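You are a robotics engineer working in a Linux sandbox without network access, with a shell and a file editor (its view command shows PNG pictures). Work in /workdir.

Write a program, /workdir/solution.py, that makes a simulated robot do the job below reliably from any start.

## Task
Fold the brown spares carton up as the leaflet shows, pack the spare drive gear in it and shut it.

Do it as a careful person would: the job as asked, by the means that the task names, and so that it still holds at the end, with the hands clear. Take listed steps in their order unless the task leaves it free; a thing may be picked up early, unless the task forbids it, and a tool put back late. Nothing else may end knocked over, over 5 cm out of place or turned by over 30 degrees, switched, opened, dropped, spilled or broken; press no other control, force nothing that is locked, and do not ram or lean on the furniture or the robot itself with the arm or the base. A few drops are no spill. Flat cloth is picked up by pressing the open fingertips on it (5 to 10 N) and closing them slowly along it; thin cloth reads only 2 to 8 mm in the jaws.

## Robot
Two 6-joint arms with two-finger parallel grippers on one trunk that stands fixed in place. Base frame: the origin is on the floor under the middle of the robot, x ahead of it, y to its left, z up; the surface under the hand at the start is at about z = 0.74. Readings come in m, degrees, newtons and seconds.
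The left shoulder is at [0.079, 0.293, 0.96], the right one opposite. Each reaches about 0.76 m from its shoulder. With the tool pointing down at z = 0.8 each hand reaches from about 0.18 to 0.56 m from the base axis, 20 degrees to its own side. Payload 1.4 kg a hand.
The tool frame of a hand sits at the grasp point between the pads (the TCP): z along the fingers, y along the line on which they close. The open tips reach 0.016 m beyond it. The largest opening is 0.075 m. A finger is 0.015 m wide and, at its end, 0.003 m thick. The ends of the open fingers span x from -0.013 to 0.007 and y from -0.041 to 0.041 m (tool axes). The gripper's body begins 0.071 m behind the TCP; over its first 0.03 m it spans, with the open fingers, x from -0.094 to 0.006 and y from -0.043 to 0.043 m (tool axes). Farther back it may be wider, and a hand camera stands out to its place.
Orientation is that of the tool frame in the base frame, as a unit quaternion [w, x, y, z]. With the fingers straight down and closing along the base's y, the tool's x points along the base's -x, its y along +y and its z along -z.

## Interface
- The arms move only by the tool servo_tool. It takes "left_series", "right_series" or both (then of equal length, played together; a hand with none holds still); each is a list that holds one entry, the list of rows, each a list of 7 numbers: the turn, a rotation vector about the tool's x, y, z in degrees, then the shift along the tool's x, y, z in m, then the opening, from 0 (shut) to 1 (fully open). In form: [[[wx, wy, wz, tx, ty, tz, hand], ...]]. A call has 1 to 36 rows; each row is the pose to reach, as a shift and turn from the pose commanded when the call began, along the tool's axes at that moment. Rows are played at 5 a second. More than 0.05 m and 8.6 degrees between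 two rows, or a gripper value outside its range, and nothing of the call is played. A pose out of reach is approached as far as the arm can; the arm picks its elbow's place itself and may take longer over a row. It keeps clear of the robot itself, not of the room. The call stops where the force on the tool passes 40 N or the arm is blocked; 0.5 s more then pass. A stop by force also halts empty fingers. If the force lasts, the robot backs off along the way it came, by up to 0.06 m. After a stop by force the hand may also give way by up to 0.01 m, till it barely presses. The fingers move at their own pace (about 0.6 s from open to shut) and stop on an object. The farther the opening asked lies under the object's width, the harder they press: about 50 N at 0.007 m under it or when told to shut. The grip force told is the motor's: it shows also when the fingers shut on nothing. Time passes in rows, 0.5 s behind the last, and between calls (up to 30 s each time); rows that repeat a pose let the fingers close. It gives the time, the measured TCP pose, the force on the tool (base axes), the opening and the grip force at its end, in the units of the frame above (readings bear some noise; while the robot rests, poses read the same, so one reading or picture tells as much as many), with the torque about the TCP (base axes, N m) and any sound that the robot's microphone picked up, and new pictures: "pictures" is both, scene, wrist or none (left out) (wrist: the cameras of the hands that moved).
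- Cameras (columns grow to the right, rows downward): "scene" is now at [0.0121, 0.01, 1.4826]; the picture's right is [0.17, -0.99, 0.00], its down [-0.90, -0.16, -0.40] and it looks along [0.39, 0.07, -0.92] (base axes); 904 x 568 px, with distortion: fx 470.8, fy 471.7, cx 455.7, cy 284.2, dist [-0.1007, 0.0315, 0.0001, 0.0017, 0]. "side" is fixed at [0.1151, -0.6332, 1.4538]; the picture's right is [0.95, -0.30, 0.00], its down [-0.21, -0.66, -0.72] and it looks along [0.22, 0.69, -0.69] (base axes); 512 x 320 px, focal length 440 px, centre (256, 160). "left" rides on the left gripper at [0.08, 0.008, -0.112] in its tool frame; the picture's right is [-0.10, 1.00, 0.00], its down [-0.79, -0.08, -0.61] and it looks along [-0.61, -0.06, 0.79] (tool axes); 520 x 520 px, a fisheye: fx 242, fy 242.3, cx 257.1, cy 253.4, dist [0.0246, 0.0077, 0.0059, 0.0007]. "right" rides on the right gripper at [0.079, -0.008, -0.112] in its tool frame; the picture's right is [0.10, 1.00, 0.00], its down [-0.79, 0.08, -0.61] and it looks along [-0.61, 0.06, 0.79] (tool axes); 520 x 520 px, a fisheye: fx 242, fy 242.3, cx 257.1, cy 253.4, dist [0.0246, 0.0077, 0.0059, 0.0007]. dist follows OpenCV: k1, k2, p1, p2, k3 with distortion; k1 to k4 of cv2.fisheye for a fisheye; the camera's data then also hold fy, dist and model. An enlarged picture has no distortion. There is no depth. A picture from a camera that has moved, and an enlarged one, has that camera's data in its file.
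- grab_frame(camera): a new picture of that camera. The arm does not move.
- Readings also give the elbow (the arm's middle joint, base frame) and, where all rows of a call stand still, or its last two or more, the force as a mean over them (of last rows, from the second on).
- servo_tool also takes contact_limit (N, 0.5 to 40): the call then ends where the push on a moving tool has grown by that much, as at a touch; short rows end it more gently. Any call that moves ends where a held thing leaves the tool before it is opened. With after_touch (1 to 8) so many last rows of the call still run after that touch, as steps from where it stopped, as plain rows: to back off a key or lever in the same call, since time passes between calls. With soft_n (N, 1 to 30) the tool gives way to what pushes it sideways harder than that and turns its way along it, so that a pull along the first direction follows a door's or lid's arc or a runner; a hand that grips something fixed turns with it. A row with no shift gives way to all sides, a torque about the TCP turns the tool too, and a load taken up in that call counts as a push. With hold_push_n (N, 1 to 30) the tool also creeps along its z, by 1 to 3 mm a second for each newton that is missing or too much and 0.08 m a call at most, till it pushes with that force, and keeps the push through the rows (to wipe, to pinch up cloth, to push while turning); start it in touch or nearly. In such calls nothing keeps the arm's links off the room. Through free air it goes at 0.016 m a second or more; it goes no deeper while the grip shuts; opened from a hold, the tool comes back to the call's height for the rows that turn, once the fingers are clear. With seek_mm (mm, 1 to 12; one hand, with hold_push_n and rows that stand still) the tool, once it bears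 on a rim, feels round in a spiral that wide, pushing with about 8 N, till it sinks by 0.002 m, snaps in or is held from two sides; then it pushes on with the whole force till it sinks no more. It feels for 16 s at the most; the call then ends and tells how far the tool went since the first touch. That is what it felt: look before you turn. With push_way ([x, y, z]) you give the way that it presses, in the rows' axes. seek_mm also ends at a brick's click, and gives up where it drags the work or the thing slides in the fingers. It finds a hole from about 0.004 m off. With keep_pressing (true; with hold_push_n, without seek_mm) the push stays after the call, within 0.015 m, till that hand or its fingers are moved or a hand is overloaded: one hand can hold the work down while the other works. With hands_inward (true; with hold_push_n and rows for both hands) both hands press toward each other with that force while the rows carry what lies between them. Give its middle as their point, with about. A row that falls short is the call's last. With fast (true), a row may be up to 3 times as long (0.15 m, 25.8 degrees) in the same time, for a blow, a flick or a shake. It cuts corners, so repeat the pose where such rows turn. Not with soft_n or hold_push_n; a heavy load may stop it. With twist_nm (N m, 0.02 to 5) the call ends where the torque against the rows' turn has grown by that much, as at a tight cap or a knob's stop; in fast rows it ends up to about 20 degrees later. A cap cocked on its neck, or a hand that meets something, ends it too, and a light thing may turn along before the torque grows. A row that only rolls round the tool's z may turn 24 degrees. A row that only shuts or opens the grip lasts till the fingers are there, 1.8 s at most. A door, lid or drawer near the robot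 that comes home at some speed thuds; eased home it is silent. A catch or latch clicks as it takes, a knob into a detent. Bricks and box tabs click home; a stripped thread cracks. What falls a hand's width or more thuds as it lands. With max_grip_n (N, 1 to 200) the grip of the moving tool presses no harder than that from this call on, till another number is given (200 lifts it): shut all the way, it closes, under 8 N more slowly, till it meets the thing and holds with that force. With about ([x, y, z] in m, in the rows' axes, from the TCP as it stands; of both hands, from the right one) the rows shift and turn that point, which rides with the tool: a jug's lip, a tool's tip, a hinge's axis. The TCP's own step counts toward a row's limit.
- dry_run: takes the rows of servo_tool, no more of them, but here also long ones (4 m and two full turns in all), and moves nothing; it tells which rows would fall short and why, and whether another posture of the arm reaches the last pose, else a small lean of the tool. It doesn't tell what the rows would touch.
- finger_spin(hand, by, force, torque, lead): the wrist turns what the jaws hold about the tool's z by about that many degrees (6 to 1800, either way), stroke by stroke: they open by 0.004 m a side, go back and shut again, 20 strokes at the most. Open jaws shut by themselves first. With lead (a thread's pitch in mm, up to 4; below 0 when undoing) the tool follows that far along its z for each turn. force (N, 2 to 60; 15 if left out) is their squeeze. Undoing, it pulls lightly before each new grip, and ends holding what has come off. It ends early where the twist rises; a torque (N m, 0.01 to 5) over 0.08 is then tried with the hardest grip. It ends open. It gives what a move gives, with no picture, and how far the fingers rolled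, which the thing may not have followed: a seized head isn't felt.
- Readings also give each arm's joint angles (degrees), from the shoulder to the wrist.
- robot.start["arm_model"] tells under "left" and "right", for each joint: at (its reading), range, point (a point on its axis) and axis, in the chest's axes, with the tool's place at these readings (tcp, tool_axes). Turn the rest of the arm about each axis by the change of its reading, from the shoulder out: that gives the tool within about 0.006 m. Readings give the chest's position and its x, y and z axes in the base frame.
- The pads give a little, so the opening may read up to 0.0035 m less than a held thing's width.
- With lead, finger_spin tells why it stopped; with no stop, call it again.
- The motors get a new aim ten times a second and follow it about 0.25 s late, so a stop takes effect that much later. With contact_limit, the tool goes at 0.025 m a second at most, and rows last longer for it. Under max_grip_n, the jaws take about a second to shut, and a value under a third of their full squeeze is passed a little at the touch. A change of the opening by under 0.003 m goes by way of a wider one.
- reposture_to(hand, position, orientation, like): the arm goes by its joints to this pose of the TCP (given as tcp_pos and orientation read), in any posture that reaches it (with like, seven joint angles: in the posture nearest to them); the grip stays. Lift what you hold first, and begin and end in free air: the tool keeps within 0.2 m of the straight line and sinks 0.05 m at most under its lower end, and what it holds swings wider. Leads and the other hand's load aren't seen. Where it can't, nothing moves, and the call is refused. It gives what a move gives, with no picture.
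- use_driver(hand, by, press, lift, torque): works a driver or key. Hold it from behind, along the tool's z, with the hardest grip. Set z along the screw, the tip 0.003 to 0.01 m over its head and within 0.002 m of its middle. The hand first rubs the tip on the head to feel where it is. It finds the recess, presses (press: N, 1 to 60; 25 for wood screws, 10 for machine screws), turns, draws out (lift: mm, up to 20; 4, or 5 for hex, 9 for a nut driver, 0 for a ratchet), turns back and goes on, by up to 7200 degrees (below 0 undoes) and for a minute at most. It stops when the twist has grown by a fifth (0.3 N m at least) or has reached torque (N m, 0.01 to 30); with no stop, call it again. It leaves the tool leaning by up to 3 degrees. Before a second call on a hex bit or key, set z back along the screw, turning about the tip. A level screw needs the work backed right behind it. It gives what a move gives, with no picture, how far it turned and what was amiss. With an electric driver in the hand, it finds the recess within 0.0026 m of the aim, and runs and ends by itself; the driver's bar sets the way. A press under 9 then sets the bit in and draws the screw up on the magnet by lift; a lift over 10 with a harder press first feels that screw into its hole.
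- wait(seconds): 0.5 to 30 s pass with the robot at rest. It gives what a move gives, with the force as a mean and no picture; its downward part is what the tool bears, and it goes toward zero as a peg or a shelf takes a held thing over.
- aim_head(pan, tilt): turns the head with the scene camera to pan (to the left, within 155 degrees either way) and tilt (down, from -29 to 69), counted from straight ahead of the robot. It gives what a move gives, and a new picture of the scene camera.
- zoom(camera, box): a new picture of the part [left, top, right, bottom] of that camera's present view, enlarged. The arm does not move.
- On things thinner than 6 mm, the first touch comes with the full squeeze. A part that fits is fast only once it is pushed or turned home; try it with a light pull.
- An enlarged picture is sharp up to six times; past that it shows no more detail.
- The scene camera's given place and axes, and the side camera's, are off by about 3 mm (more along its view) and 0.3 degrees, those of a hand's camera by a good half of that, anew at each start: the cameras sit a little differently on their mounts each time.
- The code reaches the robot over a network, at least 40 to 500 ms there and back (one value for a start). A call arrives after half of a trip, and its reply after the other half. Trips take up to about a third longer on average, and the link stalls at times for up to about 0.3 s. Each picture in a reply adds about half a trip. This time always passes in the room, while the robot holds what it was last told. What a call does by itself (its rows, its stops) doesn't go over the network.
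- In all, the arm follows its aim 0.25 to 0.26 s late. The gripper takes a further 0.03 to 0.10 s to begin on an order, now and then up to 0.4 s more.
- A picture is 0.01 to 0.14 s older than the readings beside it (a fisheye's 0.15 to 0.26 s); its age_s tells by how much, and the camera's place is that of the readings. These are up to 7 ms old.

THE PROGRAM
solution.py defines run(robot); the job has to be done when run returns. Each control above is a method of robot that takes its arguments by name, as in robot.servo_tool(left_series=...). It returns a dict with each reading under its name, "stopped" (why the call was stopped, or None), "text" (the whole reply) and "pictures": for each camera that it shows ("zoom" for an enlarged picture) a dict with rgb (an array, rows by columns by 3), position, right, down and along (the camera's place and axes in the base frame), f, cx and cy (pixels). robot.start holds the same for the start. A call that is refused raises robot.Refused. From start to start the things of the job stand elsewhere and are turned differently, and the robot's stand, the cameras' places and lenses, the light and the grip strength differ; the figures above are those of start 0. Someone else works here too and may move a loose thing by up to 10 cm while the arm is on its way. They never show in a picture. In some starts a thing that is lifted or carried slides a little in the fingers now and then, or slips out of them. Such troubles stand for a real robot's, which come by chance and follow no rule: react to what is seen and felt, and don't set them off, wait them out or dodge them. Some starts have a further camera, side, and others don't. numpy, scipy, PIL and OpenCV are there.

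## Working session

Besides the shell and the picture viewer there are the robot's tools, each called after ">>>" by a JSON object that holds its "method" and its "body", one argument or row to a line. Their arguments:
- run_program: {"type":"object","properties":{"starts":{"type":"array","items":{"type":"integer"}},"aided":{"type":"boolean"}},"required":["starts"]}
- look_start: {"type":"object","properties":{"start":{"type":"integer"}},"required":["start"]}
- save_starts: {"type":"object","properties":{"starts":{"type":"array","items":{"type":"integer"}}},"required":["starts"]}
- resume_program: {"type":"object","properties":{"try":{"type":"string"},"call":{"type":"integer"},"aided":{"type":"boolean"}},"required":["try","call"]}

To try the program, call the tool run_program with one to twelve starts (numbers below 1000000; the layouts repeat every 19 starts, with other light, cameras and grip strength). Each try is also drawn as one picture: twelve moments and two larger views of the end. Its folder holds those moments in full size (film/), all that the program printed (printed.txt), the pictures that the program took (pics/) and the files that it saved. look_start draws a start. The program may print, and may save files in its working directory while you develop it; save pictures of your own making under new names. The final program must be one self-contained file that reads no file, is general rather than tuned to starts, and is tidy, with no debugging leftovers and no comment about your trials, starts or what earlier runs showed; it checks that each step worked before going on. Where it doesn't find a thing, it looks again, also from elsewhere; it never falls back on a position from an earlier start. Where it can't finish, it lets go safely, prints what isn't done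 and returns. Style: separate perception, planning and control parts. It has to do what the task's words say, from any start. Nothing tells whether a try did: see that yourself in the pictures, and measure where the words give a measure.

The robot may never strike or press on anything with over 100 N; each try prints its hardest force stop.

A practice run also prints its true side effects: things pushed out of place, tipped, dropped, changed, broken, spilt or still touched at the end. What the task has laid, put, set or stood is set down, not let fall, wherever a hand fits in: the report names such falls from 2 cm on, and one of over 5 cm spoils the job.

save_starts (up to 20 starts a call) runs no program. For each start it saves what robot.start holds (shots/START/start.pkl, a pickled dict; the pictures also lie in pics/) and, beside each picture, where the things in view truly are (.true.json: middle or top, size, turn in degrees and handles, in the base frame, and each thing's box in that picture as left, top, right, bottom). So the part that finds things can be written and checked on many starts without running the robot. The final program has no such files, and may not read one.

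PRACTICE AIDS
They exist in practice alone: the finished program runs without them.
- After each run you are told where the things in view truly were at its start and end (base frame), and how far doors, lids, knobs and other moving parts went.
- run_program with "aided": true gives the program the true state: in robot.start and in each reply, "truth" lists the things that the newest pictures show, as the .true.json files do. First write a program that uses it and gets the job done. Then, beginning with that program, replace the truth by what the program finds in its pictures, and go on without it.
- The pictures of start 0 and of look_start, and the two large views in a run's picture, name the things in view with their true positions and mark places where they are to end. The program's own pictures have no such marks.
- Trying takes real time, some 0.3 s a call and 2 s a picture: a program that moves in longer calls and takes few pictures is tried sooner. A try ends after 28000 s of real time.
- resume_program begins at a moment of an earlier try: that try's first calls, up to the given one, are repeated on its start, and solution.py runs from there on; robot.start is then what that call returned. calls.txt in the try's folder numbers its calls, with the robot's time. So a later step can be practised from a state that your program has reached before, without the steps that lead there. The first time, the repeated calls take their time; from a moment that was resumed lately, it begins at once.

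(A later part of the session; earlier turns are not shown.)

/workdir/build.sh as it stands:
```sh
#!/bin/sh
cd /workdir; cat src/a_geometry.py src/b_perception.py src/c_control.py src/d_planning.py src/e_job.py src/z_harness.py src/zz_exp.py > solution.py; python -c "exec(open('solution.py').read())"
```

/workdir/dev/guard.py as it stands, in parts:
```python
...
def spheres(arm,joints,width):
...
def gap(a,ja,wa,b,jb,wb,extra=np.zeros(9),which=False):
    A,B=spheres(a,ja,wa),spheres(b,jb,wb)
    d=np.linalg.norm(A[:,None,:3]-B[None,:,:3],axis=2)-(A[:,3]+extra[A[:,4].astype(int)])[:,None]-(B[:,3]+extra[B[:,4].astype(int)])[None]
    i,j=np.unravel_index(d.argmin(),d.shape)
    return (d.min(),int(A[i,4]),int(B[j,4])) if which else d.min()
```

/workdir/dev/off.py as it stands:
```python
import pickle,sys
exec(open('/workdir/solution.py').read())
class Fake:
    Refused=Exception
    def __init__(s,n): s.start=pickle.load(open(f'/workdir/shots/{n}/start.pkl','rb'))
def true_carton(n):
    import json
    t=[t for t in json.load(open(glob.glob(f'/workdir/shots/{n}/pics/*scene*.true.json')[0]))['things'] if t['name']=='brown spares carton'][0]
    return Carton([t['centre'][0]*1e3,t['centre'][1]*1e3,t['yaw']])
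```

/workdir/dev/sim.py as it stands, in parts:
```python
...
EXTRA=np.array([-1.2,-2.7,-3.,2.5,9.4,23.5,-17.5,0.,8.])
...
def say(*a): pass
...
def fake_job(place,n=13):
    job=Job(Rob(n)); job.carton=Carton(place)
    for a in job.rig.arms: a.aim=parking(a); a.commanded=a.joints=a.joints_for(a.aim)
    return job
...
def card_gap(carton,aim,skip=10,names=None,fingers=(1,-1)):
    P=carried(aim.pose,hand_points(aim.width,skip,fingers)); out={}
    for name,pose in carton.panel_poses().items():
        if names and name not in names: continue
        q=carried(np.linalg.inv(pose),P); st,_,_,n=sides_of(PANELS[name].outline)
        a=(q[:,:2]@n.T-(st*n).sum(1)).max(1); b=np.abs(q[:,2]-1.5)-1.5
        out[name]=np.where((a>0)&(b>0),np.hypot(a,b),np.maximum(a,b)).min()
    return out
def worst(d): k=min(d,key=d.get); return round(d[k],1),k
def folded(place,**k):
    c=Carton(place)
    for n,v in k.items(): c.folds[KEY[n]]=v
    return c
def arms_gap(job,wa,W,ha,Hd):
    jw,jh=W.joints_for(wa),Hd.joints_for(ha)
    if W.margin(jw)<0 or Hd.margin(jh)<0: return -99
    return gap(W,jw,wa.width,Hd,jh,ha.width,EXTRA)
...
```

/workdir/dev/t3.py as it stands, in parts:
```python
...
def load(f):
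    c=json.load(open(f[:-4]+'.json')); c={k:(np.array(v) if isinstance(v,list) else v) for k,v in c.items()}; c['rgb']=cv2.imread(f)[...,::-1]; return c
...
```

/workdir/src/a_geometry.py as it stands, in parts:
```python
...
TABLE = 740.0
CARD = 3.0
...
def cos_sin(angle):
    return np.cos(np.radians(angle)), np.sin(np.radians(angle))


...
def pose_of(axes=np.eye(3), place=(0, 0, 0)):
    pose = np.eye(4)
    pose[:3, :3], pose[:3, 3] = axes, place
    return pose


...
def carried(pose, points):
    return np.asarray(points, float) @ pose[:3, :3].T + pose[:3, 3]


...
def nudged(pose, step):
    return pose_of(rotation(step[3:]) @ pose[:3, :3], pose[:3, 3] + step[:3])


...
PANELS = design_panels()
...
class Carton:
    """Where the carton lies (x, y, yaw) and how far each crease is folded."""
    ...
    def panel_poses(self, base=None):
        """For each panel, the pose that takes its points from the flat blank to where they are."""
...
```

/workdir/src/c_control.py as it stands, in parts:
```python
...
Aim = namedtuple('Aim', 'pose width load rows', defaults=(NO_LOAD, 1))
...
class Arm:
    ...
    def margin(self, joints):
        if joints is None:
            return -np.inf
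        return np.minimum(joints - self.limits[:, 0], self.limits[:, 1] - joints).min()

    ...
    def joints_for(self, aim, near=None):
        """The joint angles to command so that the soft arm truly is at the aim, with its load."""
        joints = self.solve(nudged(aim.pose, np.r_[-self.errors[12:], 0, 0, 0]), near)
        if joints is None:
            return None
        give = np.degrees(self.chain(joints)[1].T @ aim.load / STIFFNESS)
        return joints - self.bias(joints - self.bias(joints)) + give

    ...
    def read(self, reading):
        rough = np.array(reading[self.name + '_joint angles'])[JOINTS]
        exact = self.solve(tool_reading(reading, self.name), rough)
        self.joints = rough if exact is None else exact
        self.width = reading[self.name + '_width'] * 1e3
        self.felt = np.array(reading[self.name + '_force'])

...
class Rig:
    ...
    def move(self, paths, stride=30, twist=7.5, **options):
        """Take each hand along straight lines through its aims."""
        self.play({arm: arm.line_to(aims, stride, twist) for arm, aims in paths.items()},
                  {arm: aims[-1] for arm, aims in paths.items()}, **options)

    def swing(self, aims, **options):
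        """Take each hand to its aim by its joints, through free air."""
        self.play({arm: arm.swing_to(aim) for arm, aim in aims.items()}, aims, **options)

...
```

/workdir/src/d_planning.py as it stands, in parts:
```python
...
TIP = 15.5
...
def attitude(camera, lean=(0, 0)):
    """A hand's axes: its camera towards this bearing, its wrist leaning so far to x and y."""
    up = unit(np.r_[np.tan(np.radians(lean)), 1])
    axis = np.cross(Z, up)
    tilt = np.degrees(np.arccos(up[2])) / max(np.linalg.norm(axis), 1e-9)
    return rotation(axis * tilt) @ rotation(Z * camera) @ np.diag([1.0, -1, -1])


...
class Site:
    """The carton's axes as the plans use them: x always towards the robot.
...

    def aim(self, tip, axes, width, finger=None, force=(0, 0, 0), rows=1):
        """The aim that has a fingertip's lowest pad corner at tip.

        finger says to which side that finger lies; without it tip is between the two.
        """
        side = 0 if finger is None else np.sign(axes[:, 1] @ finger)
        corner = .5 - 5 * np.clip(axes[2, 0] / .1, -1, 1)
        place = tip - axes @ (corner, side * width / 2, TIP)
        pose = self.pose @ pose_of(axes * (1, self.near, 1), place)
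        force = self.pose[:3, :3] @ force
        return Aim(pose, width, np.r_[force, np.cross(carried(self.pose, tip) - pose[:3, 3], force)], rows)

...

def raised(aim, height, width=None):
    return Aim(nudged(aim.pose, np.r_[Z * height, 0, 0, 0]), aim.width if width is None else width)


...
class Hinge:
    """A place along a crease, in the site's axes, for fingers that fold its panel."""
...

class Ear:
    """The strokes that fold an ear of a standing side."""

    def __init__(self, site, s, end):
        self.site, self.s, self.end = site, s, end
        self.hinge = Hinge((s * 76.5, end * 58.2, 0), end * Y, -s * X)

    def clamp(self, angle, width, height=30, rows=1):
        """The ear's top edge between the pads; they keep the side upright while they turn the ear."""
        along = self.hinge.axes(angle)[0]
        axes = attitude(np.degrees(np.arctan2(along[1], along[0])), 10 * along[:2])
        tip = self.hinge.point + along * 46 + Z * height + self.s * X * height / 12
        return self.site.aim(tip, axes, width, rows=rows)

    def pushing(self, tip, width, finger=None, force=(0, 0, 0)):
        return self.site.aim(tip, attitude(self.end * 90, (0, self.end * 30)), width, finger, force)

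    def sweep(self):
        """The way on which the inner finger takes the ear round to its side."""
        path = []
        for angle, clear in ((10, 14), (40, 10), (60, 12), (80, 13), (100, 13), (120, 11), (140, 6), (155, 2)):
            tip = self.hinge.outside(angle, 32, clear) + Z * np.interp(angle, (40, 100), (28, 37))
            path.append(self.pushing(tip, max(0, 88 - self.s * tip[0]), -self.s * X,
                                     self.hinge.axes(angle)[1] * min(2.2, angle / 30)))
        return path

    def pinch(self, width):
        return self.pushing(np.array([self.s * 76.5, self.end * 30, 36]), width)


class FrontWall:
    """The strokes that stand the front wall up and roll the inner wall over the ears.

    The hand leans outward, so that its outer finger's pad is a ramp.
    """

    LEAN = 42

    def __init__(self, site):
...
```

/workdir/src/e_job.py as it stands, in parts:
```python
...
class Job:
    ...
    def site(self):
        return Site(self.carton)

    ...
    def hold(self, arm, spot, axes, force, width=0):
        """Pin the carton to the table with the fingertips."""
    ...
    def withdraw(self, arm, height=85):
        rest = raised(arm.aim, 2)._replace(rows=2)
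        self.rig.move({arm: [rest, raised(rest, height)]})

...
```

```bash
cd /workdir; python - <<'E'
import re
p='src/d_planning.py'; s=open(p).read()
a=s.index('class Ear:'); b=s.index('class FrontWall:')
s=s[:a]+'''class Ear:
    """An ear of a standing side, taken by its top edge; the pads keep the side upright while they turn it."""

    def __init__(self, site, s, end):
        self.site, self.s = site, s
        self.hinge = Hinge((s * 76.5, end * 58.2, 0), end * Y, -s * X)

    def clamp(self, angle, width, turned, height=34, rows=1):
        """The hand's camera looks out along the ear, or the other way if the hand is turned."""
        along = self.hinge.axes(angle)[0]
        axes = attitude(np.degrees(np.arctan2(along[1], along[0])) + 180 * turned, 15 * (not turned) * along[:2])
        tip = self.hinge.point + along * (43 if turned else 48) + Z * height + self.s * X * height / 20
        return self.site.aim(tip, axes, width, rows=rows)

    def turn(self, start, stop, width, turned):
        return [self.clamp(angle, width, turned) for angle in np.linspace(start, stop, 2 + int(abs(stop - start) / 7.4))[1:]]


'''+s[b:]
open(p,'w').write(s)
E
cat > src/zz_exp.py <<'E'
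def creep(job):
    self=job; rig, site = self.rig, self.site; worker, holder = self.front, self.back
    self.hold(holder, (0, 170), attitude(75, (0, 15)), (0, 0, -24), 60)
    for s,cycles in ((-1,((-6,100,0,0),(48,100,0,0),(48,100,25,0),(52,150,0,0),(75,150,25,0))),(1,((-6,58,0,0),(27,155,0,1),(80,160,0,1)))):
        ear=Ear(site,s,-1); last=None
        for a,b,wait,turned in cycles:
            if last!=turned:
                if last is not None: rig.move({worker:[raised(worker.aim,45)]})
                rig.swing({worker:ear.clamp(a,50,turned,90)})
            rig.move({worker:[ear.clamp(a,50,turned),ear.clamp(a,0,turned)]},settle=4,max_grip_n=25); say('clamped',tipinfo(site,worker))
            rig.move({worker:ear.turn(a,b,0,turned)},settle=1); say('turned',tipinfo(site,worker))
            if wait: rig.robot.wait(seconds=wait); say('waited')
            rig.move({worker:[ear.clamp(b-8,12,turned,rows=2)]+ear.turn(b-8,b*.5,20,turned)+[ear.clamp(b*.5,45,turned)]},settle=2); say('released')
            last=turned
        rig.move({worker:[raised(worker.aim,50)]}); say('up')
    self.withdraw(holder)
STAGES=['survey','arrange','far_side','near_side','press_sides','creep']
E
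./build.sh; cat > dev/t9.py <<'E'
exec(open('/workdir/dev/sim.py').read())
def tipinfo(*a): pass
VERB=False
job=fake_job([354,0,178])
for n in sys.argv[1:]: (getattr(job,n)() if hasattr(job,n) else globals()[n](job))
E
python dev/t9.py creep
```

```text
!! creep:1315 rows 9 gap 126(5, 5) body 232 far 400 margin 7 l6
```

>>> {"method": "resume_program", "body": {
  "try": "035_start13",
  "call": 104,
  "aided": true
}}

```text
start 13: the program ran to its end; ended at 427 s after 37 calls; force stops 0; side effects: none; picture: runs/037_start13/film.png
truly, at the start (base frame, m): brown spares carton middle [0.319, -0.048, 0.741], turned -177.0 degrees; spare drive gear middle [0.301, 0.349, 0.759], turned 88.0 degrees; brown spares carton inside top [0.319, -0.05, 0.743], turned -177.0 degrees; brown spares carton right side middle [0.215, -0.054, 0.741], turned to -0.0 degrees (shut 90.0, open 0.0); brown spares carton back wall middle [0.323, -0.137, 0.741], turned to -0.0 degrees (shut 90.0, open 0.0); brown spares carton right back ear middle [0.22, -0.141, 0.741], turned to 0.0 degrees (shut 90.0, open 0.0); brown spares carton front wall middle [0.314, 0.041, 0.741], turned to -0.0 degrees (shut 90.0, open 0.0); brown spares carton right front ear middle [0.211, 0.034, 0.741], turned to -0.0 degrees (shut 90.0, open 0.0); brown spares carton wall top middle [0.313, 0.072, 0.741], turned to -0.0 degrees (shut 90.0, open 0.0); brown spares carton inner wall middle [0.311, 0.102, 0.741], turned to -0.0 degrees (shut 90.0, open 0.0); brown spares carton left side middle [0.423, -0.043, 0.741], turned to -0.0 degrees (shut 90.0, open 0.0); brown spares carton lid middle [0.328, -0.221, 0.741], turned to -0.0 degrees (shut 90.0, open 0.0); brown spares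 carton left back ear middle [0.427, -0.13, 0.741], turned to 0.0 degrees (shut 90.0, open 0.0); brown spares carton right lid wing middle [0.236, -0.229, 0.741], turned to 0.0 degrees (shut 90.0, open 0.0); brown spares carton left front ear middle [0.418, 0.045, 0.741], turned to -0.0 degrees (shut 90.0, open 0.0); brown spares carton left lid wing middle [0.42, -0.219, 0.741], turned to 0.0 degrees (shut 90.0, open 0.0)
truly, at the end (base frame, m): brown spares carton middle [0.367, 0.001, 0.742], turned 179.0 degrees; spare drive gear middle [0.301, 0.349, 0.759], turned 88.0 degrees; brown spares carton inside top [0.367, -0.001, 0.743], turned 179.0 degrees; brown spares carton right front ear middle [0.313, 0.062, 0.775], turned to 85.8 degrees (shut 90.0, open 0.0); brown spares carton lid middle [0.365, -0.172, 0.741], turned to 0.0 degrees (shut 90.0, open 0.0); brown spares carton right side middle [0.284, 0.002, 0.768], turned to 75.4 degrees (shut 90.0, open 0.0); brown spares carton front wall middle [0.368, 0.09, 0.742], turned to 0.5 degrees (shut 90.0, open 0.0); brown spares carton left front ear middle [0.42, 0.059, 0.773], turned to 89.1 degrees (shut 90.0, open 0.0); brown spares carton wall top middle [0.369, 0.121, 0.742], turned to 0.4 degrees (shut 90.0, open 0.0); brown spares carton back wall middle [0.366, -0.088, 0.742], turned to -0.1 degrees (shut 90.0, open 0.0); brown spares carton lid flap middle [0.364, -0.252, 0.742], turned to 0.2 degrees (shut 90.0, open 0.0); brown spares carton inner wall middle [0.369, 0.151, 0.743], turned to 0.4 degrees (shut 90.0, open 0.0); brown spares carton left lid wing middle [0.457, -0.176, 0.742], turned to 0.4 degrees (shut 90.0, open 0.0); brown spares carton left back ear middle [0.449, -0.088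, 0.768], turned to -5.3 degrees (shut 90.0, open 0.0); brown spares carton right lid wing middle [0.273, -0.174, 0.742], turned to 0.1 degrees (shut 90.0, open 0.0); brown spares carton right back ear middle [0.279, -0.085, 0.767], turned to -8.1 degrees (shut 90.0, open 0.0)
truly, parts that move: brown spares carton right side turns from 90 (shut) to 0 (open) degrees: -0 at the start, -0 to 89.6 on the way, 75.4 at the end; brown spares carton back wall turns from 90 (shut) to 0 (open) degrees: -0 at the start, -13.1 to 1.2 on the way, -0.1 at the end; brown spares carton right back ear turns from 90 (shut) to 0 (open) degrees: 0 at the start, -8.2 to 0 on the way, -8.1 at the end; brown spares carton front wall turns from 90 (shut) to 0 (open) degrees: -0 at the start, -0 to 3.8 on the way, 0.5 at the end; brown spares carton right front ear turns from 90 (shut) to 0 (open) degrees: -0 at the start, -8.2 to 159.6 on the way, 85.8 at the end; brown spares carton wall top turns from 90 (shut) to 0 (open) degrees: -0 at the start, -0 to 0.5 on the way, 0.4 at the end; brown spares carton inner wall turns from 90 (shut) to 0 (open) degrees: -0 at the start, -0 to 0.5 on the way, 0.4 at the end; brown spares carton left side turns from 90 (shut) to 0 (open) degrees: -0 at the start, -0 to 90.3 on the way, 81.5 at the end
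-2.  -0.4] w 2.3 | LFE=100 LS=90 FW=1
[110] released | LFE=50 LS=83
[111] clamped tip [-38.8 -88.9  34.5] off [ 1.5 -0.9  0.5] F [-1.7  1.6  1. ] w 2.5 | LFE=48 LS=87 BW=1 LID=0 @=(367, 1, 742, 179, 1)
[112] turned tip [-28.8 -53.7  33.7] off [ 1.5 -0.6 -0.3] F [1.8 0.1 0.3] w 2.5 | LFE=99 BW=-2 LID=2
[113] released | LFE=52 LS=83 BW=-1 LID=1 @=(367, 1, 742, 179, 0)
[114] clamped tip [-43.1 -93.1  34.4] off [ 1.5 -0.4  0.4] F [-2.7  0.7  0.1] w 2.5 | LFE=49 LS=87 FW=0 BW=1 LID=0 @=(367, 1, 742, 179, 1)
[115] turned tip [-30.  -46.1  34.2] off [1.5 0.6 0.2] F [-2.   1.4 -0.6] w 2.5 | LFE=100 BW=-2 LID=1 @=(367, 1, 742, 179, 0)
[116] waited |
[117] released | LFE=58 LS=83 BW=-1
[118] clamped tip [-41.3 -91.2  34.6] off [ 0.9 -0.8  0.6] F [ 2.2 -1.7  0.9] w 2.5 | LFE=52 LS=87 BW=1 LID=0 @=(368, 1, 743, 179, 1)
[119] turned tip [-56.9 -14.6  33.3] off [-0.   0.3 -0.7] F [ 3.4 -1.5  0.5] w 2.5 | LFE=149 LS=88 RS=82 FW=2 BW=-7 LID=5 @=(368, 1, 744, 179, 2)
[120] released | LFE=77 LS=82 FW=1 BW=0 LID=0 @=(368, 1, 742, 179, 0)
[121] clamped tip [-31.7 -73.8  33.5] off [ 0.9 -0.  -0.5] F [-1.   1.5  1.5] w 2.5 | LFE=76 LS=83 BW=1 @=(368, 1, 742, 179, 1)
[122] turned tip [-57.  -13.8  31.9] off [ 0.   1.2 -2.1] F [ 4.2 -1.7 -0.1] w 2.5 | LFE=149 LS=86 FW=4 BW=-13 LID=9 @=(368, 0, 746, 179, 4)
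[123] waited | BW=-12 LID=8
[124] released | LFE=89 LS=82 FW=0 BW=0 LID=0 @=(368, 1, 742, 179, 0)
[125] up |
[127] clamped tip [  84.4 -104.8   31.9] off [-1.8  0.8 -2.1] F [-0.1 -0.2  0.3] w 2.5 | RFE=-6 RS=89 BW=-1 LID=1
[128] turned tip [ 38.1 -85.7  34.3] off [-1.1  0.7  0.3] F [ 1.4 -2.8 -0.2] w 2.5 | RFE=57 RS=90 BW=-2 LID=2 @=(368, 1, 743, 179, 0)
[129] released | RFE=27 RS=83 BW=-1 LID=0 @=(368, 1, 742, 179, 0)
[133] clamped tip [ 63.2 -92.3  32. ] off [-0.6  1.2 -1.9] F [-1.6  1.5  0.3] w 2.5 | RS=89 BW=1 @=(367, 1, 742, 179, 1)
[134] turned tip [ 63.3 -20.1  33.6] off [-1.7  2.3 -0.4] F [-4.8  4.4 -3. ] w 2.5 | RFE=155 RS=88 BW=-3 LID=3 @=(367, 1, 743, 179, 1)
[135] released | RFE=80 RS=79 BW=-1 LID=0 @=(367, 1, 742, 179, 0)
[136] clamped tip [ 31.4 -69.5  34.6] off [-0.2  0.1  0.7] F [ 2.  -2.4  1.3] w 2.5 | BW=0 @=(367, 1, 742, 179, 1)
[137] turned tip [ 64.4 -17.2  30.6] off [-3.6  4.  -3.3] F [-3.   4.7 -0.4] w 2.5 | RFE=160 RS=86 FW=4 BW=-12 LID=8 @=(367, 0, 745, 179, 4)
[138] released | RFE=86 RS=75 FW=0 BW=0 LID=0 @=(367, 1, 742, 179, 0)
[139] up |
  cpu 0.8
[141] CHECKPOINT after creep call 141 | LFE=89 RFE=86 LBE=-5 RBE=-8 LS=82 RS=75 @=(367, 1, 742, 179, 0)
```

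```bash
cd /workdir; cat >> src/zz_exp.py <<'E'
def creep2(job):
    self=job; rig, site = self.rig, self.site; holder, worker = self.front, self.back
    self.hold(holder, (0, -150), attitude(-75, (0, -15)), (0, 0, -24), 60)
    ear=Ear(site,-1,1); a=-6; turned=0
    rig.swing({worker:ear.clamp(a,50,turned,90)})
    for b,wait in ((120,5),(120,30),(120,60),(120,120),(60,0),(40,0),(120,0)):
        rig.move({worker:[ear.clamp(a,50,turned),ear.clamp(a,0,turned)]},settle=4,max_grip_n=15)
        rig.move({worker:ear.turn(a,b,0,turned)},settle=1); say('turned',tipinfo(site,worker))
        while wait>0: rig.robot.wait(seconds=min(30,wait)); wait-=30
        a=72
        rig.move({worker:ear.turn(b,a,0,turned)+[ear.clamp(a,50,turned)]},settle=5); say('released')
    rig.move({worker:[raised(worker.aim,50)]}); say('up')
    self.withdraw(holder)
STAGES=['survey','arrange','far_side','near_side','press_sides','creep','creep2']
E
./build.sh; python dev/t9.py creep2
```

```text
(no output)
```

>>> {"method": "resume_program", "body": {
  "try": "037_start13",
  "call": 141,
  "aided": true
}}

```text
start 13: the program ran to its end; ended at 741 s after 35 calls; force stops 0; side effects: none; picture: runs/038_start13/film.png
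truly, at the start (base frame, m): brown spares carton middle [0.319, -0.048, 0.741], turned -177.0 degrees; spare drive gear middle [0.301, 0.349, 0.759], turned 88.0 degrees; brown spares carton inside top [0.319, -0.05, 0.743], turned -177.0 degrees; brown spares carton right side middle [0.215, -0.054, 0.741], turned to -0.0 degrees (shut 90.0, open 0.0); brown spares carton back wall middle [0.323, -0.137, 0.741], turned to -0.0 degrees (shut 90.0, open 0.0); brown spares carton right back ear middle [0.22, -0.141, 0.741], turned to 0.0 degrees (shut 90.0, open 0.0); brown spares carton front wall middle [0.314, 0.041, 0.741], turned to -0.0 degrees (shut 90.0, open 0.0); brown spares carton right front ear middle [0.211, 0.034, 0.741], turned to -0.0 degrees (shut 90.0, open 0.0); brown spares carton wall top middle [0.313, 0.072, 0.741], turned to -0.0 degrees (shut 90.0, open 0.0); brown spares carton inner wall middle [0.311, 0.102, 0.741], turned to -0.0 degrees (shut 90.0, open 0.0); brown spares carton left side middle [0.423, -0.043, 0.741], turned to -0.0 degrees (shut 90.0, open 0.0); brown spares carton lid middle [0.328, -0.221, 0.741], turned to -0.0 degrees (shut 90.0, open 0.0); brown spares carton left back ear middle [0.427, -0.13, 0.741], turned to 0.0 degrees (shut 90.0, open 0.0); brown spares carton right lid wing middle [0.236, -0.229, 0.741], turned to 0.0 degrees (shut 90.0, open 0.0); brown spares carton left front ear middle [0.418, 0.045, 0.741], turned to -0.0 degrees (shut 90.0, open 0.0); brown spares carton left lid wing middle [0.42, -0.219, 0.741], turned to 0.0 degrees (shut 90.0, open 0.0)
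truly, at the end (base frame, m): brown spares carton middle [0.368, 0.001, 0.742], turned 179.0 degrees; spare drive gear middle [0.301, 0.349, 0.759], turned 88.0 degrees; brown spares carton inside top [0.368, -0.001, 0.743], turned 179.0 degrees; brown spares carton left back ear middle [0.419, -0.068, 0.772], turned to 70.5 degrees (shut 90.0, open 0.0); brown spares carton back wall middle [0.366, -0.088, 0.742], turned to -0.0 degrees (shut 90.0, open 0.0); brown spares carton inner wall middle [0.37, 0.152, 0.741], turned to 0.3 degrees (shut 90.0, open 0.0); brown spares carton wall top middle [0.369, 0.121, 0.742], turned to -0.3 degrees (shut 90.0, open 0.0); brown spares carton left side middle [0.448, 0.0, 0.769], turned to 82.8 degrees (shut 90.0, open 0.0); brown spares carton front wall middle [0.369, 0.09, 0.742], turned to -0.0 degrees (shut 90.0, open 0.0); brown spares carton left front ear middle [0.419, 0.059, 0.773], turned to 88.8 degrees (shut 90.0, open 0.0); brown spares carton right front ear middle [0.313, 0.062, 0.776], turned to 85.5 degrees (shut 90.0, open 0.0); brown spares carton right back ear middle [0.279, -0.085, 0.767], turned to -7.9 degrees (shut 90.0, open 0.0); brown spares carton lid middle [0.365, -0.172, 0.742], turned to 0.3 degrees (shut 90.0, open 0.0); brown spares carton left lid wing middle [0.457, -0.176, 0.742], turned to 0.3 degrees (shut 90.0, open 0.0); brown spares carton right side middle [0.284, 0.002, 0.768], turned to 75.4 degrees (shut 90.0, open 0.0); brown spares carton right lid wing middle [0.273, -0.174, 0.742], turned to 0.1 degrees (shut 90.0, open 0.0)
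truly, parts that move: brown spares carton right side turns from 90 (shut) to 0 (open) degrees: -0 at the start, -0 to 89.6 on the way, 75.4 at the end; brown spares carton back wall turns from 90 (shut) to 0 (open) degrees: -0 at the start, -13.1 to 2.3 on the way, -0 at the end; brown spares carton right back ear turns from 90 (shut) to 0 (open) degrees: 0 at the start, -8.2 to 0 on the way, -7.9 at the end; brown spares carton front wall turns from 90 (shut) to 0 (open) degrees: -0 at the start, -8 to 3.8 on the way, -0 at the end; brown spares carton right front ear turns from 90 (shut) to 0 (open) degrees: -0 at the start, -8.2 to 159.6 on the way, 85.5 at the end; brown spares carton wall top turns from 90 (shut) to 0 (open) degrees: -0 at the start, -0.4 to 2 on the way, -0.3 at the end; brown spares carton inner wall turns from 90 (shut) to 0 (open) degrees: -0 at the start, -0 to 3.7 on the way, 0.3 at the end; brown spares carton left side turns from 90 (shut) to 0 (open) degrees: -0 at the start, -0 to 90.6 on the way, 82.8 at the end
resumed /workdir/state/426.4_0.326_-0.165.pkl [ 0.   0.2 -0.1 -0.1  0.1  0.  -0.1]
[146] turned tip [-36.4  30.4  35.9] off [ 1.7 -1.   1.9] F [3.4 2.2 5.9] w 2.5 | LFE=89 RFE=86 LBE=120 RBE=-8 LS=90 RS=75 @=(367, 1, 741, 179, 0)
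[148] released | LBE=69 LS=83 @=(367, 1, 742, 179, 0)
[150] turned tip [-34.7  36.2  33.8] off [ 0.3 -0.9 -0.1] F [ 3.4  2.5 -1.9] w 2.7 | LBE=119 LS=84 FW=-8 WT=2 IW=4 BW=1 LID=1 @=(367, 1, 745, 179, 2)
[152] released | LBE=70 LS=83 FW=0 WT=0 IW=0 BW=0 LID=0 @=(367, 1, 742, 179, 0)
[154] turned tip [-35.   36.2  32.8] off [-0.  -0.9 -1.2] F [ 0.6  1.7 -0.4] w 2.5 | LBE=119 LS=84 FW=-7 WT=2 IW=3 BW=2 @=(367, 1, 744, 179, 2)
[157] released | LBE=70 LS=83 FW=0 WT=0 IW=0 BW=0 @=(367, 1, 742, 179, 0)
[159] turned tip [-38.   29.7  34.8] off [ 0.2 -1.8  0.8] F [0.3 0.3 0. ] w 2.5 | LBE=119 LS=84 FW=-7 WT=2 IW=3 BW=2 @=(367, 1, 744, 179, 2)
[164] released | LBE=70 LS=83 FW=0 WT=0 IW=0 BW=0 @=(367, 1, 742, 179, 0)
[166] turned tip [-37.5  84.1  35.2] off [ 0.6 -1.   1.3] F [-3.  -0.1  2. ] w 2.7 | LBE=60 FW=1 BW=-1 @=(367, 1, 743, 179, 1)
[167] released | LBE=70 FW=0 BW=0 @=(367, 1, 742, 179, 0)
[169] turned tip [-48.3  96.6  34.1] off [ 1.5 -0.4  0.1] F [6.5 2.7 2.2] w 2.7 | LBE=40 LS=87 FW=1 BW=-1 @=(368, 1, 743, 179, 1)
[170] released | LBE=68 LS=83 FW=0 BW=0 @=(368, 1, 742, 179, 0)
[172] turned tip [-35.2  36.   33.2] off [-0.2 -1.2 -0.8] F [ 2.4  0.6 -0.5] w 2.7 | LBE=119 FW=-7 WT=2 IW=3 BW=2 @=(368, 1, 744, 179, 2)
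[173] released | LBE=70 FW=0 WT=0 IW=0 BW=0 @=(368, 1, 742, 179, 0)
[174] up |
  cpu 0.6
[176] CHECKPOINT after creep2 call 176 | LFE=89 RFE=86 LBE=70 RBE=-8 LS=83 RS=75 @=(368, 1, 742, 179, 0)
```

```bash
cd /workdir; grep -a bent runs/035_start13/printed.txt | cut -c1-170; python - <<'E'
p='src/d_planning.py'; s=open(p).read()
a=s.index('    def aim(self, tip, axes'); b=s.index('def raised(')
s=s[:a]+'''    def named(self, name):
        """The carton's name for a panel that is named by its side in the site."""
        return name if isinstance(name, str) else (name[0], name[1] * self.near)

    def hand(self, pose):
        return self.pose @ pose @ np.diag([1, self.near, 1, 1])

    def aim(self, tip, axes, width, finger=None, force=(0, 0, 0), rows=1):
        """The aim that has a fingertip's lowest pad corner at tip.

        finger says to which side that finger lies; without it tip is between the two.
        """
        side = 0 if finger is None else np.sign(axes[:, 1] @ finger)
        corner = .5 - 5 * np.clip(axes[2, 0] / .1, -1, 1)
        pose = self.hand(pose_of(axes, tip - axes @ (corner, side * width / 2, TIP)))
        force = self.pose[:3, :3] @ force
        return Aim(pose, width, np.r_[force, np.cross(carried(self.pose, tip) - pose[:3, 3], force)], rows)

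    def local(self, point):
        return carried(np.linalg.inv(self.pose), point)


def panel_pose(name, folds):
    """Where a panel is in the site's axes with these creases folded."""
    return Carton((0, 0, 0), {**dict.fromkeys(PANELS, 0), **folds}).panel_poses(np.eye(4))[name]


'''+s[b:]
a=s.index('class Ear:')
s=s[:a]+'''class Clamp:
    """A panel's edge between the pads; the hand turns with it and steadies the panel that it hangs on.

    On the flat blank the fingertips are at tip, the wrist lies towards back and the camera towards camera.
    """

    def __init__(self, site, name, folds, tip, back, camera):
        self.site, self.name, self.folds = site, name, folds
        self.back = np.r_[back, 0]
        across = np.cross(Z, self.back)
        across *= np.sign(across[:2] @ camera)
        self.pose = pose_of(np.c_[across, np.cross(across, self.back), -self.back],
                            np.r_[tip, CARD / 2] + self.back * TIP)

    def at(self, angle, width, out=0.0):
        local = nudged(self.pose, np.r_[self.back * out, 0, 0, 0])
        return Aim(self.site.hand(panel_pose(self.name, {**self.folds, self.name: angle}) @ local), width)

    def turn(self, start, stop):
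        return [self.at(angle, 0) for angle in np.linspace(start, stop, 2 + int(abs(stop - start) / 7.4))[1:]]


def ear_clamp(site, s, end, outward):
    """The grip on an ear's top edge, the hand's camera looking out along the ear or back along it."""
    cos, sin = cos_sin(15 if outward else 0)
    return Clamp(site, ('front ear' if end < 0 else 'back ear', s), {('side', s): 88},
                 (s * 109, end * (106 if outward else 101)), (s * cos, end * sin), (0, end if outward else -end))


def wing_clamp(site, s, folds, outward):
    """The grip on a wing's upper edge, the hand's camera looking out along the wing or back along it."""
    cos, sin = cos_sin(15)
    return Clamp(site, ('wing', s), folds, (s * 107, 191), (s * sin, cos), (s if outward else -s, 0))


def flap_clamp(site, folds):
    return Clamp(site, 'flap', folds, (10, 253), (0, 1), (1, 0))
'''
open(p,'w').write(s)
E
./build.sh; cat > dev/t11.py <<'E'
exec(open('/workdir/dev/sim.py').read())
job=fake_job([348,0,180]); site=job.site; W=job.back; H=job.front
hold=site.aim((0,-5,3),attitude(-75,(0,-22)),60)
base=dict(LS=90,RS=90,LFE=90,RFE=90,LBE=86,RBE=86,FW=90,WT=90,IW=90)
print('holder',worst(card_gap(folded([348,0,180],**base),hold,10)),H.margin(H.joints_for(hold)))
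def show(aim,c,skip,tag):
    j=W.joints_for(aim); g=card_gap(c,aim,0,[n for n in PANELS if n!=skip])
    if j is None: print('  ',tag,'none'); return
    S=spheres(W,j,3); S=S[S[:,4]<5]
    print('  ',tag,'m',round(W.margin(j)),np.round(j),*worst(g),'lid',round(g['lid'],1),'body',round((S[:,0]-S[:,3]).min()),'far',round((S[:,0]+S[:,3]-np.maximum(S[:,2]-TABLE,0)*.25).max()),'arms',round(arms_gap(job,aim,W,hold,H)))
for bw,lid in ((53,8),):
  f={'back wall':bw,'lid':lid}
  for s,o,angs in ((-1,0,(0,45,90,130,145,152,158)),(1,1,(0,30,58)),(1,0,(15,27,60,90,130,150,158))):
    print(s,o); cl=wing_clamp(site,s,f,o)
    for a in angs:
        c=folded([348,0,180],**base,BW=bw,LID=lid,FL=0,**({'LW':a} if s<0 else {'RW':a,'LW':90}))
        show(cl.at(a,3),c,('wing',s),a)
for bw,lid in ((53,8),(38,8)):
    print('flap',bw); cl=flap_clamp(site,{'back wall':bw,'lid':lid})
    for a in (0,15,50,75,90,100): show(cl.at(a,3),folded([348,0,180],**base,BW=bw,LID=lid,FL=a,LW=90,RW=90),'flap',a)
E
python dev/t11.py
```

```text
[84] bent tip [-49.3 -30.2  25. ] off [-0.1 -0.1  1. ] F [-4.9  2.1  8.4] w 40.1 | LFE=-6 RFE=-1 LBE=-6 RBE=-1 LS=138 RS=71 @=(367, 0, 741, 179, 0)
[85] bent 150.0 tip [-48.3 -30.5  23.2] off [-0.9 -0.3  1.8] F [-0.9 -1.5  9.2] w 40.1 | LFE=-12 LBE=-12 LS=141
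[86] bent 155.0 tip [-47.8 -30.2  22. ] off [-2.  -0.1  3.3] F [-3.3  0.9 12.1] w 40.1 | LFE=-16 LBE=-16 LS=143
[87] bent 160.0 tip [-47.7 -30.4  21.1] off [-3.2 -0.2  5.3] F [ 0.  -1.2 13.7] w 40.1 | LFE=-19 LBE=-19 LS=144
[96] bent tip [ 47.7 -30.5  26.9] off [-1.  -0.4  3.3] F [ 3.7 -0.4  6.6] w 39.7 | RFE=-4 RBE=-4 RS=137
[97] bent 152.66666666666666 tip [ 46.1 -30.9  24. ] off [ 0.1 -0.8  4.4] F [ 4.3 -1.8 13.8] w 39.7 | RFE=-12 RBE=-12 RS=141
[98] bent 160.33333333333334 tip [ 45.4 -31.   22.2] off [ 1.6 -0.9  7. ] F [ 2.7 -0.9 20.9] w 39.5 | RFE=-18 RBE=-18 RS=143
[99] bent 168.0 tip [ 45.4 -31.1  20.1] off [ 3.1 -1.1  9.5] F [ 6.4 -6.5 26.9] w 39.3 | RFE=-23 RBE=-23 RS=145
holder (np.float64(5.5), 'floor') 66.3635492321927
-1 0
   0 m 3 [10. 63. 44. 85. 60.  3.] 28.2 flap lid 28.4 body 392 far 533 arms 99
   45 m 10 [ 20.  53.  53.  78.  69. -28.] 27.5 lid lid 27.5 body 400 far 499 arms 68
   90 m 32 [ 29.  31.  86.  56.  78. -60.] 27.2 lid lid 27.2 body 375 far 407 arms 6
   130 m 24 [ 32.  13. 116.  34.  81. -94.] 10.4 flap lid 17.6 body 294 far 392 arms 21
   145 m 9 [  31.    7.  126.   26.   79. -109.] -1.4 flap lid 9.2 body 275 far 391 arms 47
   152 m 1 [  29.    5.  130.   22.   78. -117.] -1.4 flap lid 4.3 body 269 far 391 arms 57
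   158 m -6 [  28.    4.  134.   19.   77. -124.] -1.5 flap lid 0.7 body 265 far 390 arms -99
1 1
   0 m 23 [ 24. -16. 152.  18.  71.  32.] 1.1 flap lid 6.4 body 110 far 257 arms 115
   30 m 28 [ 28. -14. 147.  25.  78.  64.] 0.3 flap lid 6.3 body 125 far 263 arms 101
   58 m 28 [ 29.  -8. 140.  33.  80.  90.] -1.1 flap lid 7.1 body 172 far 269 arms 84
1 0
   15 m 9 [  51.  -29.  160.   20.   86. -109.] 28.0 lid lid 28.0 body 119 far 245 arms 108
   27 m 21 [ 53. -23. 154.  24.  88. -96.] 27.8 lid lid 27.8 body 124 far 247 arms 102
   60 m 40 [ 50.  -7. 135.  35.  86. -67.] 27.3 lid lid 27.3 body 167 far 247 arms 65
   90 m 43 [ 43.   6. 120.  45.  80. -47.] 27.2 lid lid 27.2 body 231 far 263 arms 33
   130 m 34 [ 30.  20. 106.  54.  70. -22.] 10.4 flap lid 17.6 body 257 far 346 arms 25
   150 m 32 [ 24.  24. 103.  56.  65. -10.] -1.3 flap lid 5.7 body 253 far 375 arms 32
   158 m 32 [ 21.  26. 103.  56.  64.  -5.] -1.5 flap lid 0.7 body 251 far 382 arms 44
flap 53
   0 m 35 [  9.  13. 109.  53.  61.  10.] 23.4 lid lid 23.4 body 238 far 373 arms 106
   15 m 29 [ 17.  15. 103.  59.  77.  18.] 23.0 lid lid 23.0 body 238 far 369 arms 100
   50 m 8 [ 35.  32.  81.  80. 107.  37.] 22.3 lid lid 22.3 body 238 far 371 arms 34
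   75 m -16 [ 43.  53.  58. 104. 122.  53.] 22.0 lid lid 22.0 body 238 far 380 arms -99
   90 m -36 [ 46.  70.  39. 124. 128.  65.] 21.9 lid lid 21.9 body 238 far 388 arms -99
   100 none
flap 38
   0 m 38 [ -5.  20. 114.  50.  46.  -6.] 23.4 lid lid 23.4 body 238 far 386 arms 141
   15 m 38 [  3.  15. 113.  50.  61.   3.] 23.0 lid lid 23.0 body 238 far 380 arms 134
   50 m 26 [ 23.  20. 100.  62.  96.  23.] 22.3 lid lid 22.3 body 238 far 374 arms 88
   75 m 10 [ 35.  35.  85.  78. 115.  39.] 22.0 lid lid 22.0 body 238 far 381 arms 6
   90 m -4 [ 39.  48.  73.  92. 124.  50.] 21.9 lid lid 21.9 body 238 far 387 arms -99
   100 m -15 [ 42.  58.  64. 103. 128.  58.] 20.8 lid lid 20.8 body 238 far 392 arms -99
```

```bash
cd /workdir; cat dev/guard.py; ls dev; ls runs/025_start13 | head; head -c 1500 runs/025_start13/printed.txt; grep -l "dry_run" dev/* src/* 2>/dev/null; grep -ah "body\|trunk\|itself" runs/*/printed.txt | cut -c1-200 | sort | uniq -c | sort -rn | head
```

```text
def link_poses(arm,joints):
    pose=np.eye(4); out=[]
    for point,axis,angle in zip(arm.points,arm.axes,joints-arm.zero):
        pose=pose@turn_about(point,axis*angle); out.append(pose)
    return out
def spheres(arm,joints,width):
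    L=link_poses(arm,joints); T=L[5]@arm.tool; P=[carried(L[i],arm.points[i]) for i in range(6)]
    S=[]
    def add(k,pts,r):
        for p in np.atleast_2d(pts): S.append((*p,r,k))
    for s in (1,-1):
        add(0,carried(T,[(0,s*(width/2+3),8),(-8,s*(width/2+4),-12)]),10)
        add(0,carried(T,[(-6,s*(width/2+6),-35),(-30,s*(width/2+6),-35),(-6,s*(width/2+6),-58),(-30,s*(width/2+6),-58),(-55,s*(width/2+6),-58)]),14)
    add(1,carried(T,[(x,y,-88) for x in (-76,-44,-12) for y in (-25,0,25)]),20)
    add(2,carried(T,[(80,8*arm.side,-116)]),20); add(3,carried(T,[(20,4*arm.side,-112),(50,6*arm.side,-112)]),9)
    add(4,carried(T,[(-44,0,z) for z in (-115,-140,-165)]),32)
    a5=L[4][:3,:3]@arm.axes[4]; a4=L[3][:3,:3]@arm.axes[3]
    add(5,[P[4]],25); add(6,[P[4]-a5*75],25); add(7,[P[3]+a4*20,P[3]-a4*20],36)
    add(8,[P[3]+(P[2]-P[3])*t for t in np.linspace(.15,1,7)],35)
    return np.array(S)
def gap(a,ja,wa,b,jb,wb,extra=np.zeros(9),which=False):
    A,B=spheres(a,ja,wa),spheres(b,jb,wb)
    d=np.linalg.norm(A[:,None,:3]-B[None,:,:3],axis=2)-(A[:,3]+extra[A[:,4].astype(int)])[:,None]-(B[:,3]+extra[B[:,4].astype(int)])[None]
    i,j=np.unravel_index(d.argmin(),d.shape)
    return (d.min(),int(A[i,4]),int(B[j,4])) if which else d.min()
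an1.py
an2.py
an3.py
an4.py
an5.py
chk.py
e1.py
e2.py
e3.py
e4.py
e5.py
e6.py
e7.py
e8.py
e9.py
fits.pkl
guard.py
lib0.py
model.py
off.py
sim.py
t1.py
t10.py
t11.py
t2.py
t3.py
t4.py
t5.py
t6.py
t7.py
t8.py
t9.py
calls.txt
film
film.png
guard.pkl
log.pkl
pics
printed.txt
solution.py
  cpu 14.7
[522 222s] CHECKPOINT after exp1 call 522 | 
dev/e1.py
src/z_harness.py
      2 NOTE ["left hand out of reach, approached as far as the arm can: row 1 (row 1: the arm would meet the robot's body; s"]
      1 NOTE ["left hand out of reach, approached as far as the arm can: row 2 (row 2: the arm would meet the robot's body; s"]
      1 NOTE ["left hand out of reach, approached as far as the arm can: row 18 (row 18: the arm would meet the robot's body;"]
      1 10 0 short: row 3, 4, 5, 6, 7, 8 (row 3: the arm would meet the robot's body; short by 0.007 m and 0.0 degrees; no 
      1 10 -20 short: row 3, 4, 5, 6, 7, 8 (row 3: the arm would meet the robot's body; short by 0.008 m and 0.0 degrees; no 
      1 0 0 short: row 5, 6, 7, 8 (row 5: the arm would meet the robot's body; short by 0.012 m and 0.0 degrees; no clear 
      1 0 -20 short: row 5, 6, 7, 8 (row 5: the arm would meet the robot's body; short by 0.012 m and 0.0 degrees; no clear 
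      1   NOTE 24 None ["right hand out of reach, approached as far as the arm can: row 4 (row 4: the arm would meet the robot's body; short by 0.004 m and 1.0 degrees)"]
```

View /workdir/start0/pics/000_side.png

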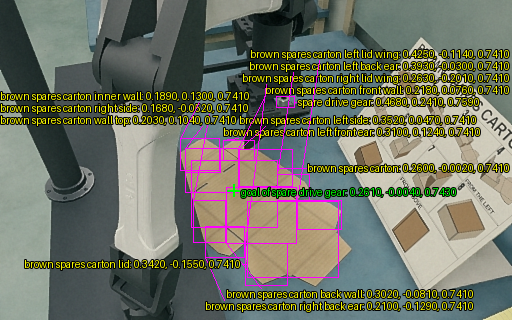

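```bash
cd /workdir; python - <<'E'
import json,numpy as np,cv2,glob
# triangulate plate's front edge height and leaflet slope
j=json.load(open('start0/pics/000_side.json')); print({k:j[k] for k in j if k in('position','right','down','along','f','cx','cy')})
P=np.array(j['position']);R=np.array([j['right'],j['down'],j['along']]).T
for px in ((180,150),(205,230),(232,312)):
    d=R@np.array([(px[0]-j['cx'])/j['f'],(px[1]-j['cy'])/j['f'],1]); print([np.round(P+d*(z-P[2])/d[2],3) for z in (.76,.83,.9)])
E
cat > dev/t12.py <<'E'
exec(open('/workdir/dev/sim.py').read())
import itertools
job=fake_job([348,0,180]); W=job.back; H=job.front
def wc(site,s,sig,lam,o):
    cos,sin=cos_sin(lam); return Clamp(site,('wing',s),{'back wall':sig-8,'lid':8},(s*107,191),(s*sin,cos),(s if o else -s,0))
def score(cl,angs,hold=None):
    m=99;b=999;f=0;g=999;j=None
    for a in angs:
        aim=cl.at(a,3); j=W.joints_for(aim,j)
        if j is None: return -99,0,999,0
        S=spheres(W,j,3); S=S[S[:,4]<5]; m=min(m,W.margin(j),j[2]-25); b=min(b,(S[:,0]-S[:,3]).min()); f=max(f,(S[:,0]+S[:,3]-np.maximum(S[:,2]-TABLE,0)*.25).max())
        if hold is not None: g=min(g,gap(W,j,3,H,hold,60,EXTRA))
    return round(m),round(b),round(f),round(g)
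def merit(r): return min(r[0]-10,(r[1]-172)/2+3,(475-r[2])/2+3,(r[3]-20)/2)
for X0,Y0,yaw in ((348,0,180),(348,60,180),(348,100,180),(365,80,180),(355,60,170),(365,60,160),(365,0,160),(365,100,165)):
    site=Site(Carton([X0,Y0,yaw])); hold=H.joints_for(site.aim((0,-5,3),attitude(-75,(0,-25)),60))
    print(X0,Y0,yaw,'holder',round(H.margin(hold)))
    for tag,s,o,angs,lams in (('far1',-1,0,(0,45,95),(-25,-15,-5)),('far2',-1,0,(52,90,120,151),(10,15)),('far',-1,0,(0,45,90,120,151),(10,)),('near1t',1,0,(0,45,95),(-25,-15,-5)),('near1o',1,1,(0,30,60),(15,)),('near2',1,0,(52,90,120,151),(10,15))):
        R=[(score(wc(site,s,sig,lam,o),angs,hold),sig,lam) for sig in (40,50,60) for lam in lams]
        best=max(R,key=lambda r:merit(r[0])); print('    ',tag,best,end='')
    R=[(score(Clamp(site,'flap',{'back wall':sig-8,'lid':8},(10,253),(np.sin(np.radians(l)),np.cos(np.radians(l))),(1,0)),(15,50,80),hold),sig,l) for sig in (35,45) for l in (0,20)]
    print('  flap',max(R,key=lambda r:merit(r[0])))
E
python dev/t12.py
```

```text
{'position': [0.1151, -0.6332, 1.4538], 'right': [0.9533, -0.3021, 0.0], 'down': [-0.2092, -0.6601, -0.7214], 'along': [0.2179, 0.6877, -0.6925], 'f': 439.6, 'cx': 256.0, 'cy': 160.0}
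[array([0.174, 0.142, 0.76 ]), array([0.168, 0.063, 0.83 ]), array([ 0.162, -0.015,  0.9  ])]
[array([ 0.179, -0.102,  0.76 ]), array([ 0.172, -0.156,  0.83 ]), array([ 0.166, -0.21 ,  0.9  ])]
[array([ 0.184, -0.283,  0.76 ]), array([ 0.177, -0.318,  0.83 ]), array([ 0.17 , -0.353,  0.9  ])]
348 0 180 holder 69
     far1 ((34, 307, 449, 68), 60, -25)     far2 ((2, 270, 487, 18), 60, 15)     far ((-2, 276, 524, 29), 60, 10)     near1t ((-35, 154, 297, 74), 60, -5)     near1o ((13, 110, 284, 119), 40, 15)     near2 ((15, 158, 378, 106), 40, 10)  flap ((36, 198, 347, 43), 35, 20)
348 60 180 holder 59
     far1 ((37, 307, 449, 68), 60, -25)     far2 ((8, 276, 481, 33), 60, 10)     far ((8, 276, 524, 33), 60, 10)     near1t ((-18, 154, 297, 74), 60, -5)     near1o ((9, 110, 284, 119), 40, 15)     near2 ((17, 158, 378, 106), 40, 10)  flap ((33, 198, 347, 37), 35, 20)
348 100 180 holder 54
     far1 ((39, 307, 449, 68), 60, -25)     far2 ((13, 276, 481, 36), 60, 10)     far ((13, 276, 524, 36), 60, 10)     near1t ((-10, 154, 297, 74), 60, -5)     near1o ((11, 110, 284, 119), 40, 15)     near2 ((22, 158, 378, 106), 40, 10)  flap ((29, 198, 347, 31), 35, 20)
365 80 180 holder 61
     far1 ((38, 324, 466, 68), 60, -25)     far2 ((9, 293, 498, 35), 60, 10)     far ((9, 293, 541, 35), 60, 10)     near1t ((-17, 171, 314, 74), 60, -5)     near1o ((14, 127, 301, 119), 40, 15)     near2 ((22, 175, 395, 106), 40, 10)  flap ((32, 215, 364, 34), 35, 20)
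355 60 170 holder 65
     far1 ((42, 283, 417, 68), 60, -25)     far2 ((18, 253, 464, 76), 50, 10)     far ((20, 259, 495, 39), 60, 10)     near1t ((-7, 147, 297, 75), 60, -15)     near1o ((-1, 87, 245, 88), 60, 15)     near2 ((45, 149, 350, 46), 60, 10)  flap ((12, 193, 369, 35), 35, 0)
365 60 160 holder 56
     far1 ((40, 264, 407, 89), 50, -15)     far2 ((31, 236, 442, 83), 50, 10)     far ((20, 221, 460, 107), 40, 10)     near1t ((4, 147, 300, 75), 60, -25)     near1o ((-17, 74, 225, 88), 60, 15)     near2 ((50, 150, 334, 32), 60, 10)  flap ((11, 155, 355, 24), 35, 0)
365 0 160 holder 55
     far1 ((39, 264, 407, 89), 50, -15)     far2 ((25, 227, 450, 68), 50, 15)     far ((21, 236, 464, 79), 50, 10)     near1t ((2, 127, 277, 75), 60, -15)     near1o ((-8, 74, 225, 88), 60, 15)     near2 ((39, 150, 334, 45), 60, 10)  flap ((17, 155, 355, 34), 35, 0)
365 100 165 holder 56
     far1 ((40, 270, 410, 90), 50, -25)     far2 ((28, 241, 453, 107), 40, 10)     far ((28, 241, 484, 107), 40, 10)     near1t ((0, 161, 315, 75), 60, -25)     near1o ((-14, 84, 239, 88), 60, 15)     near2 ((49, 154, 347, 32), 60, 10)  flap ((6, 178, 367, 27), 35, 0)
```

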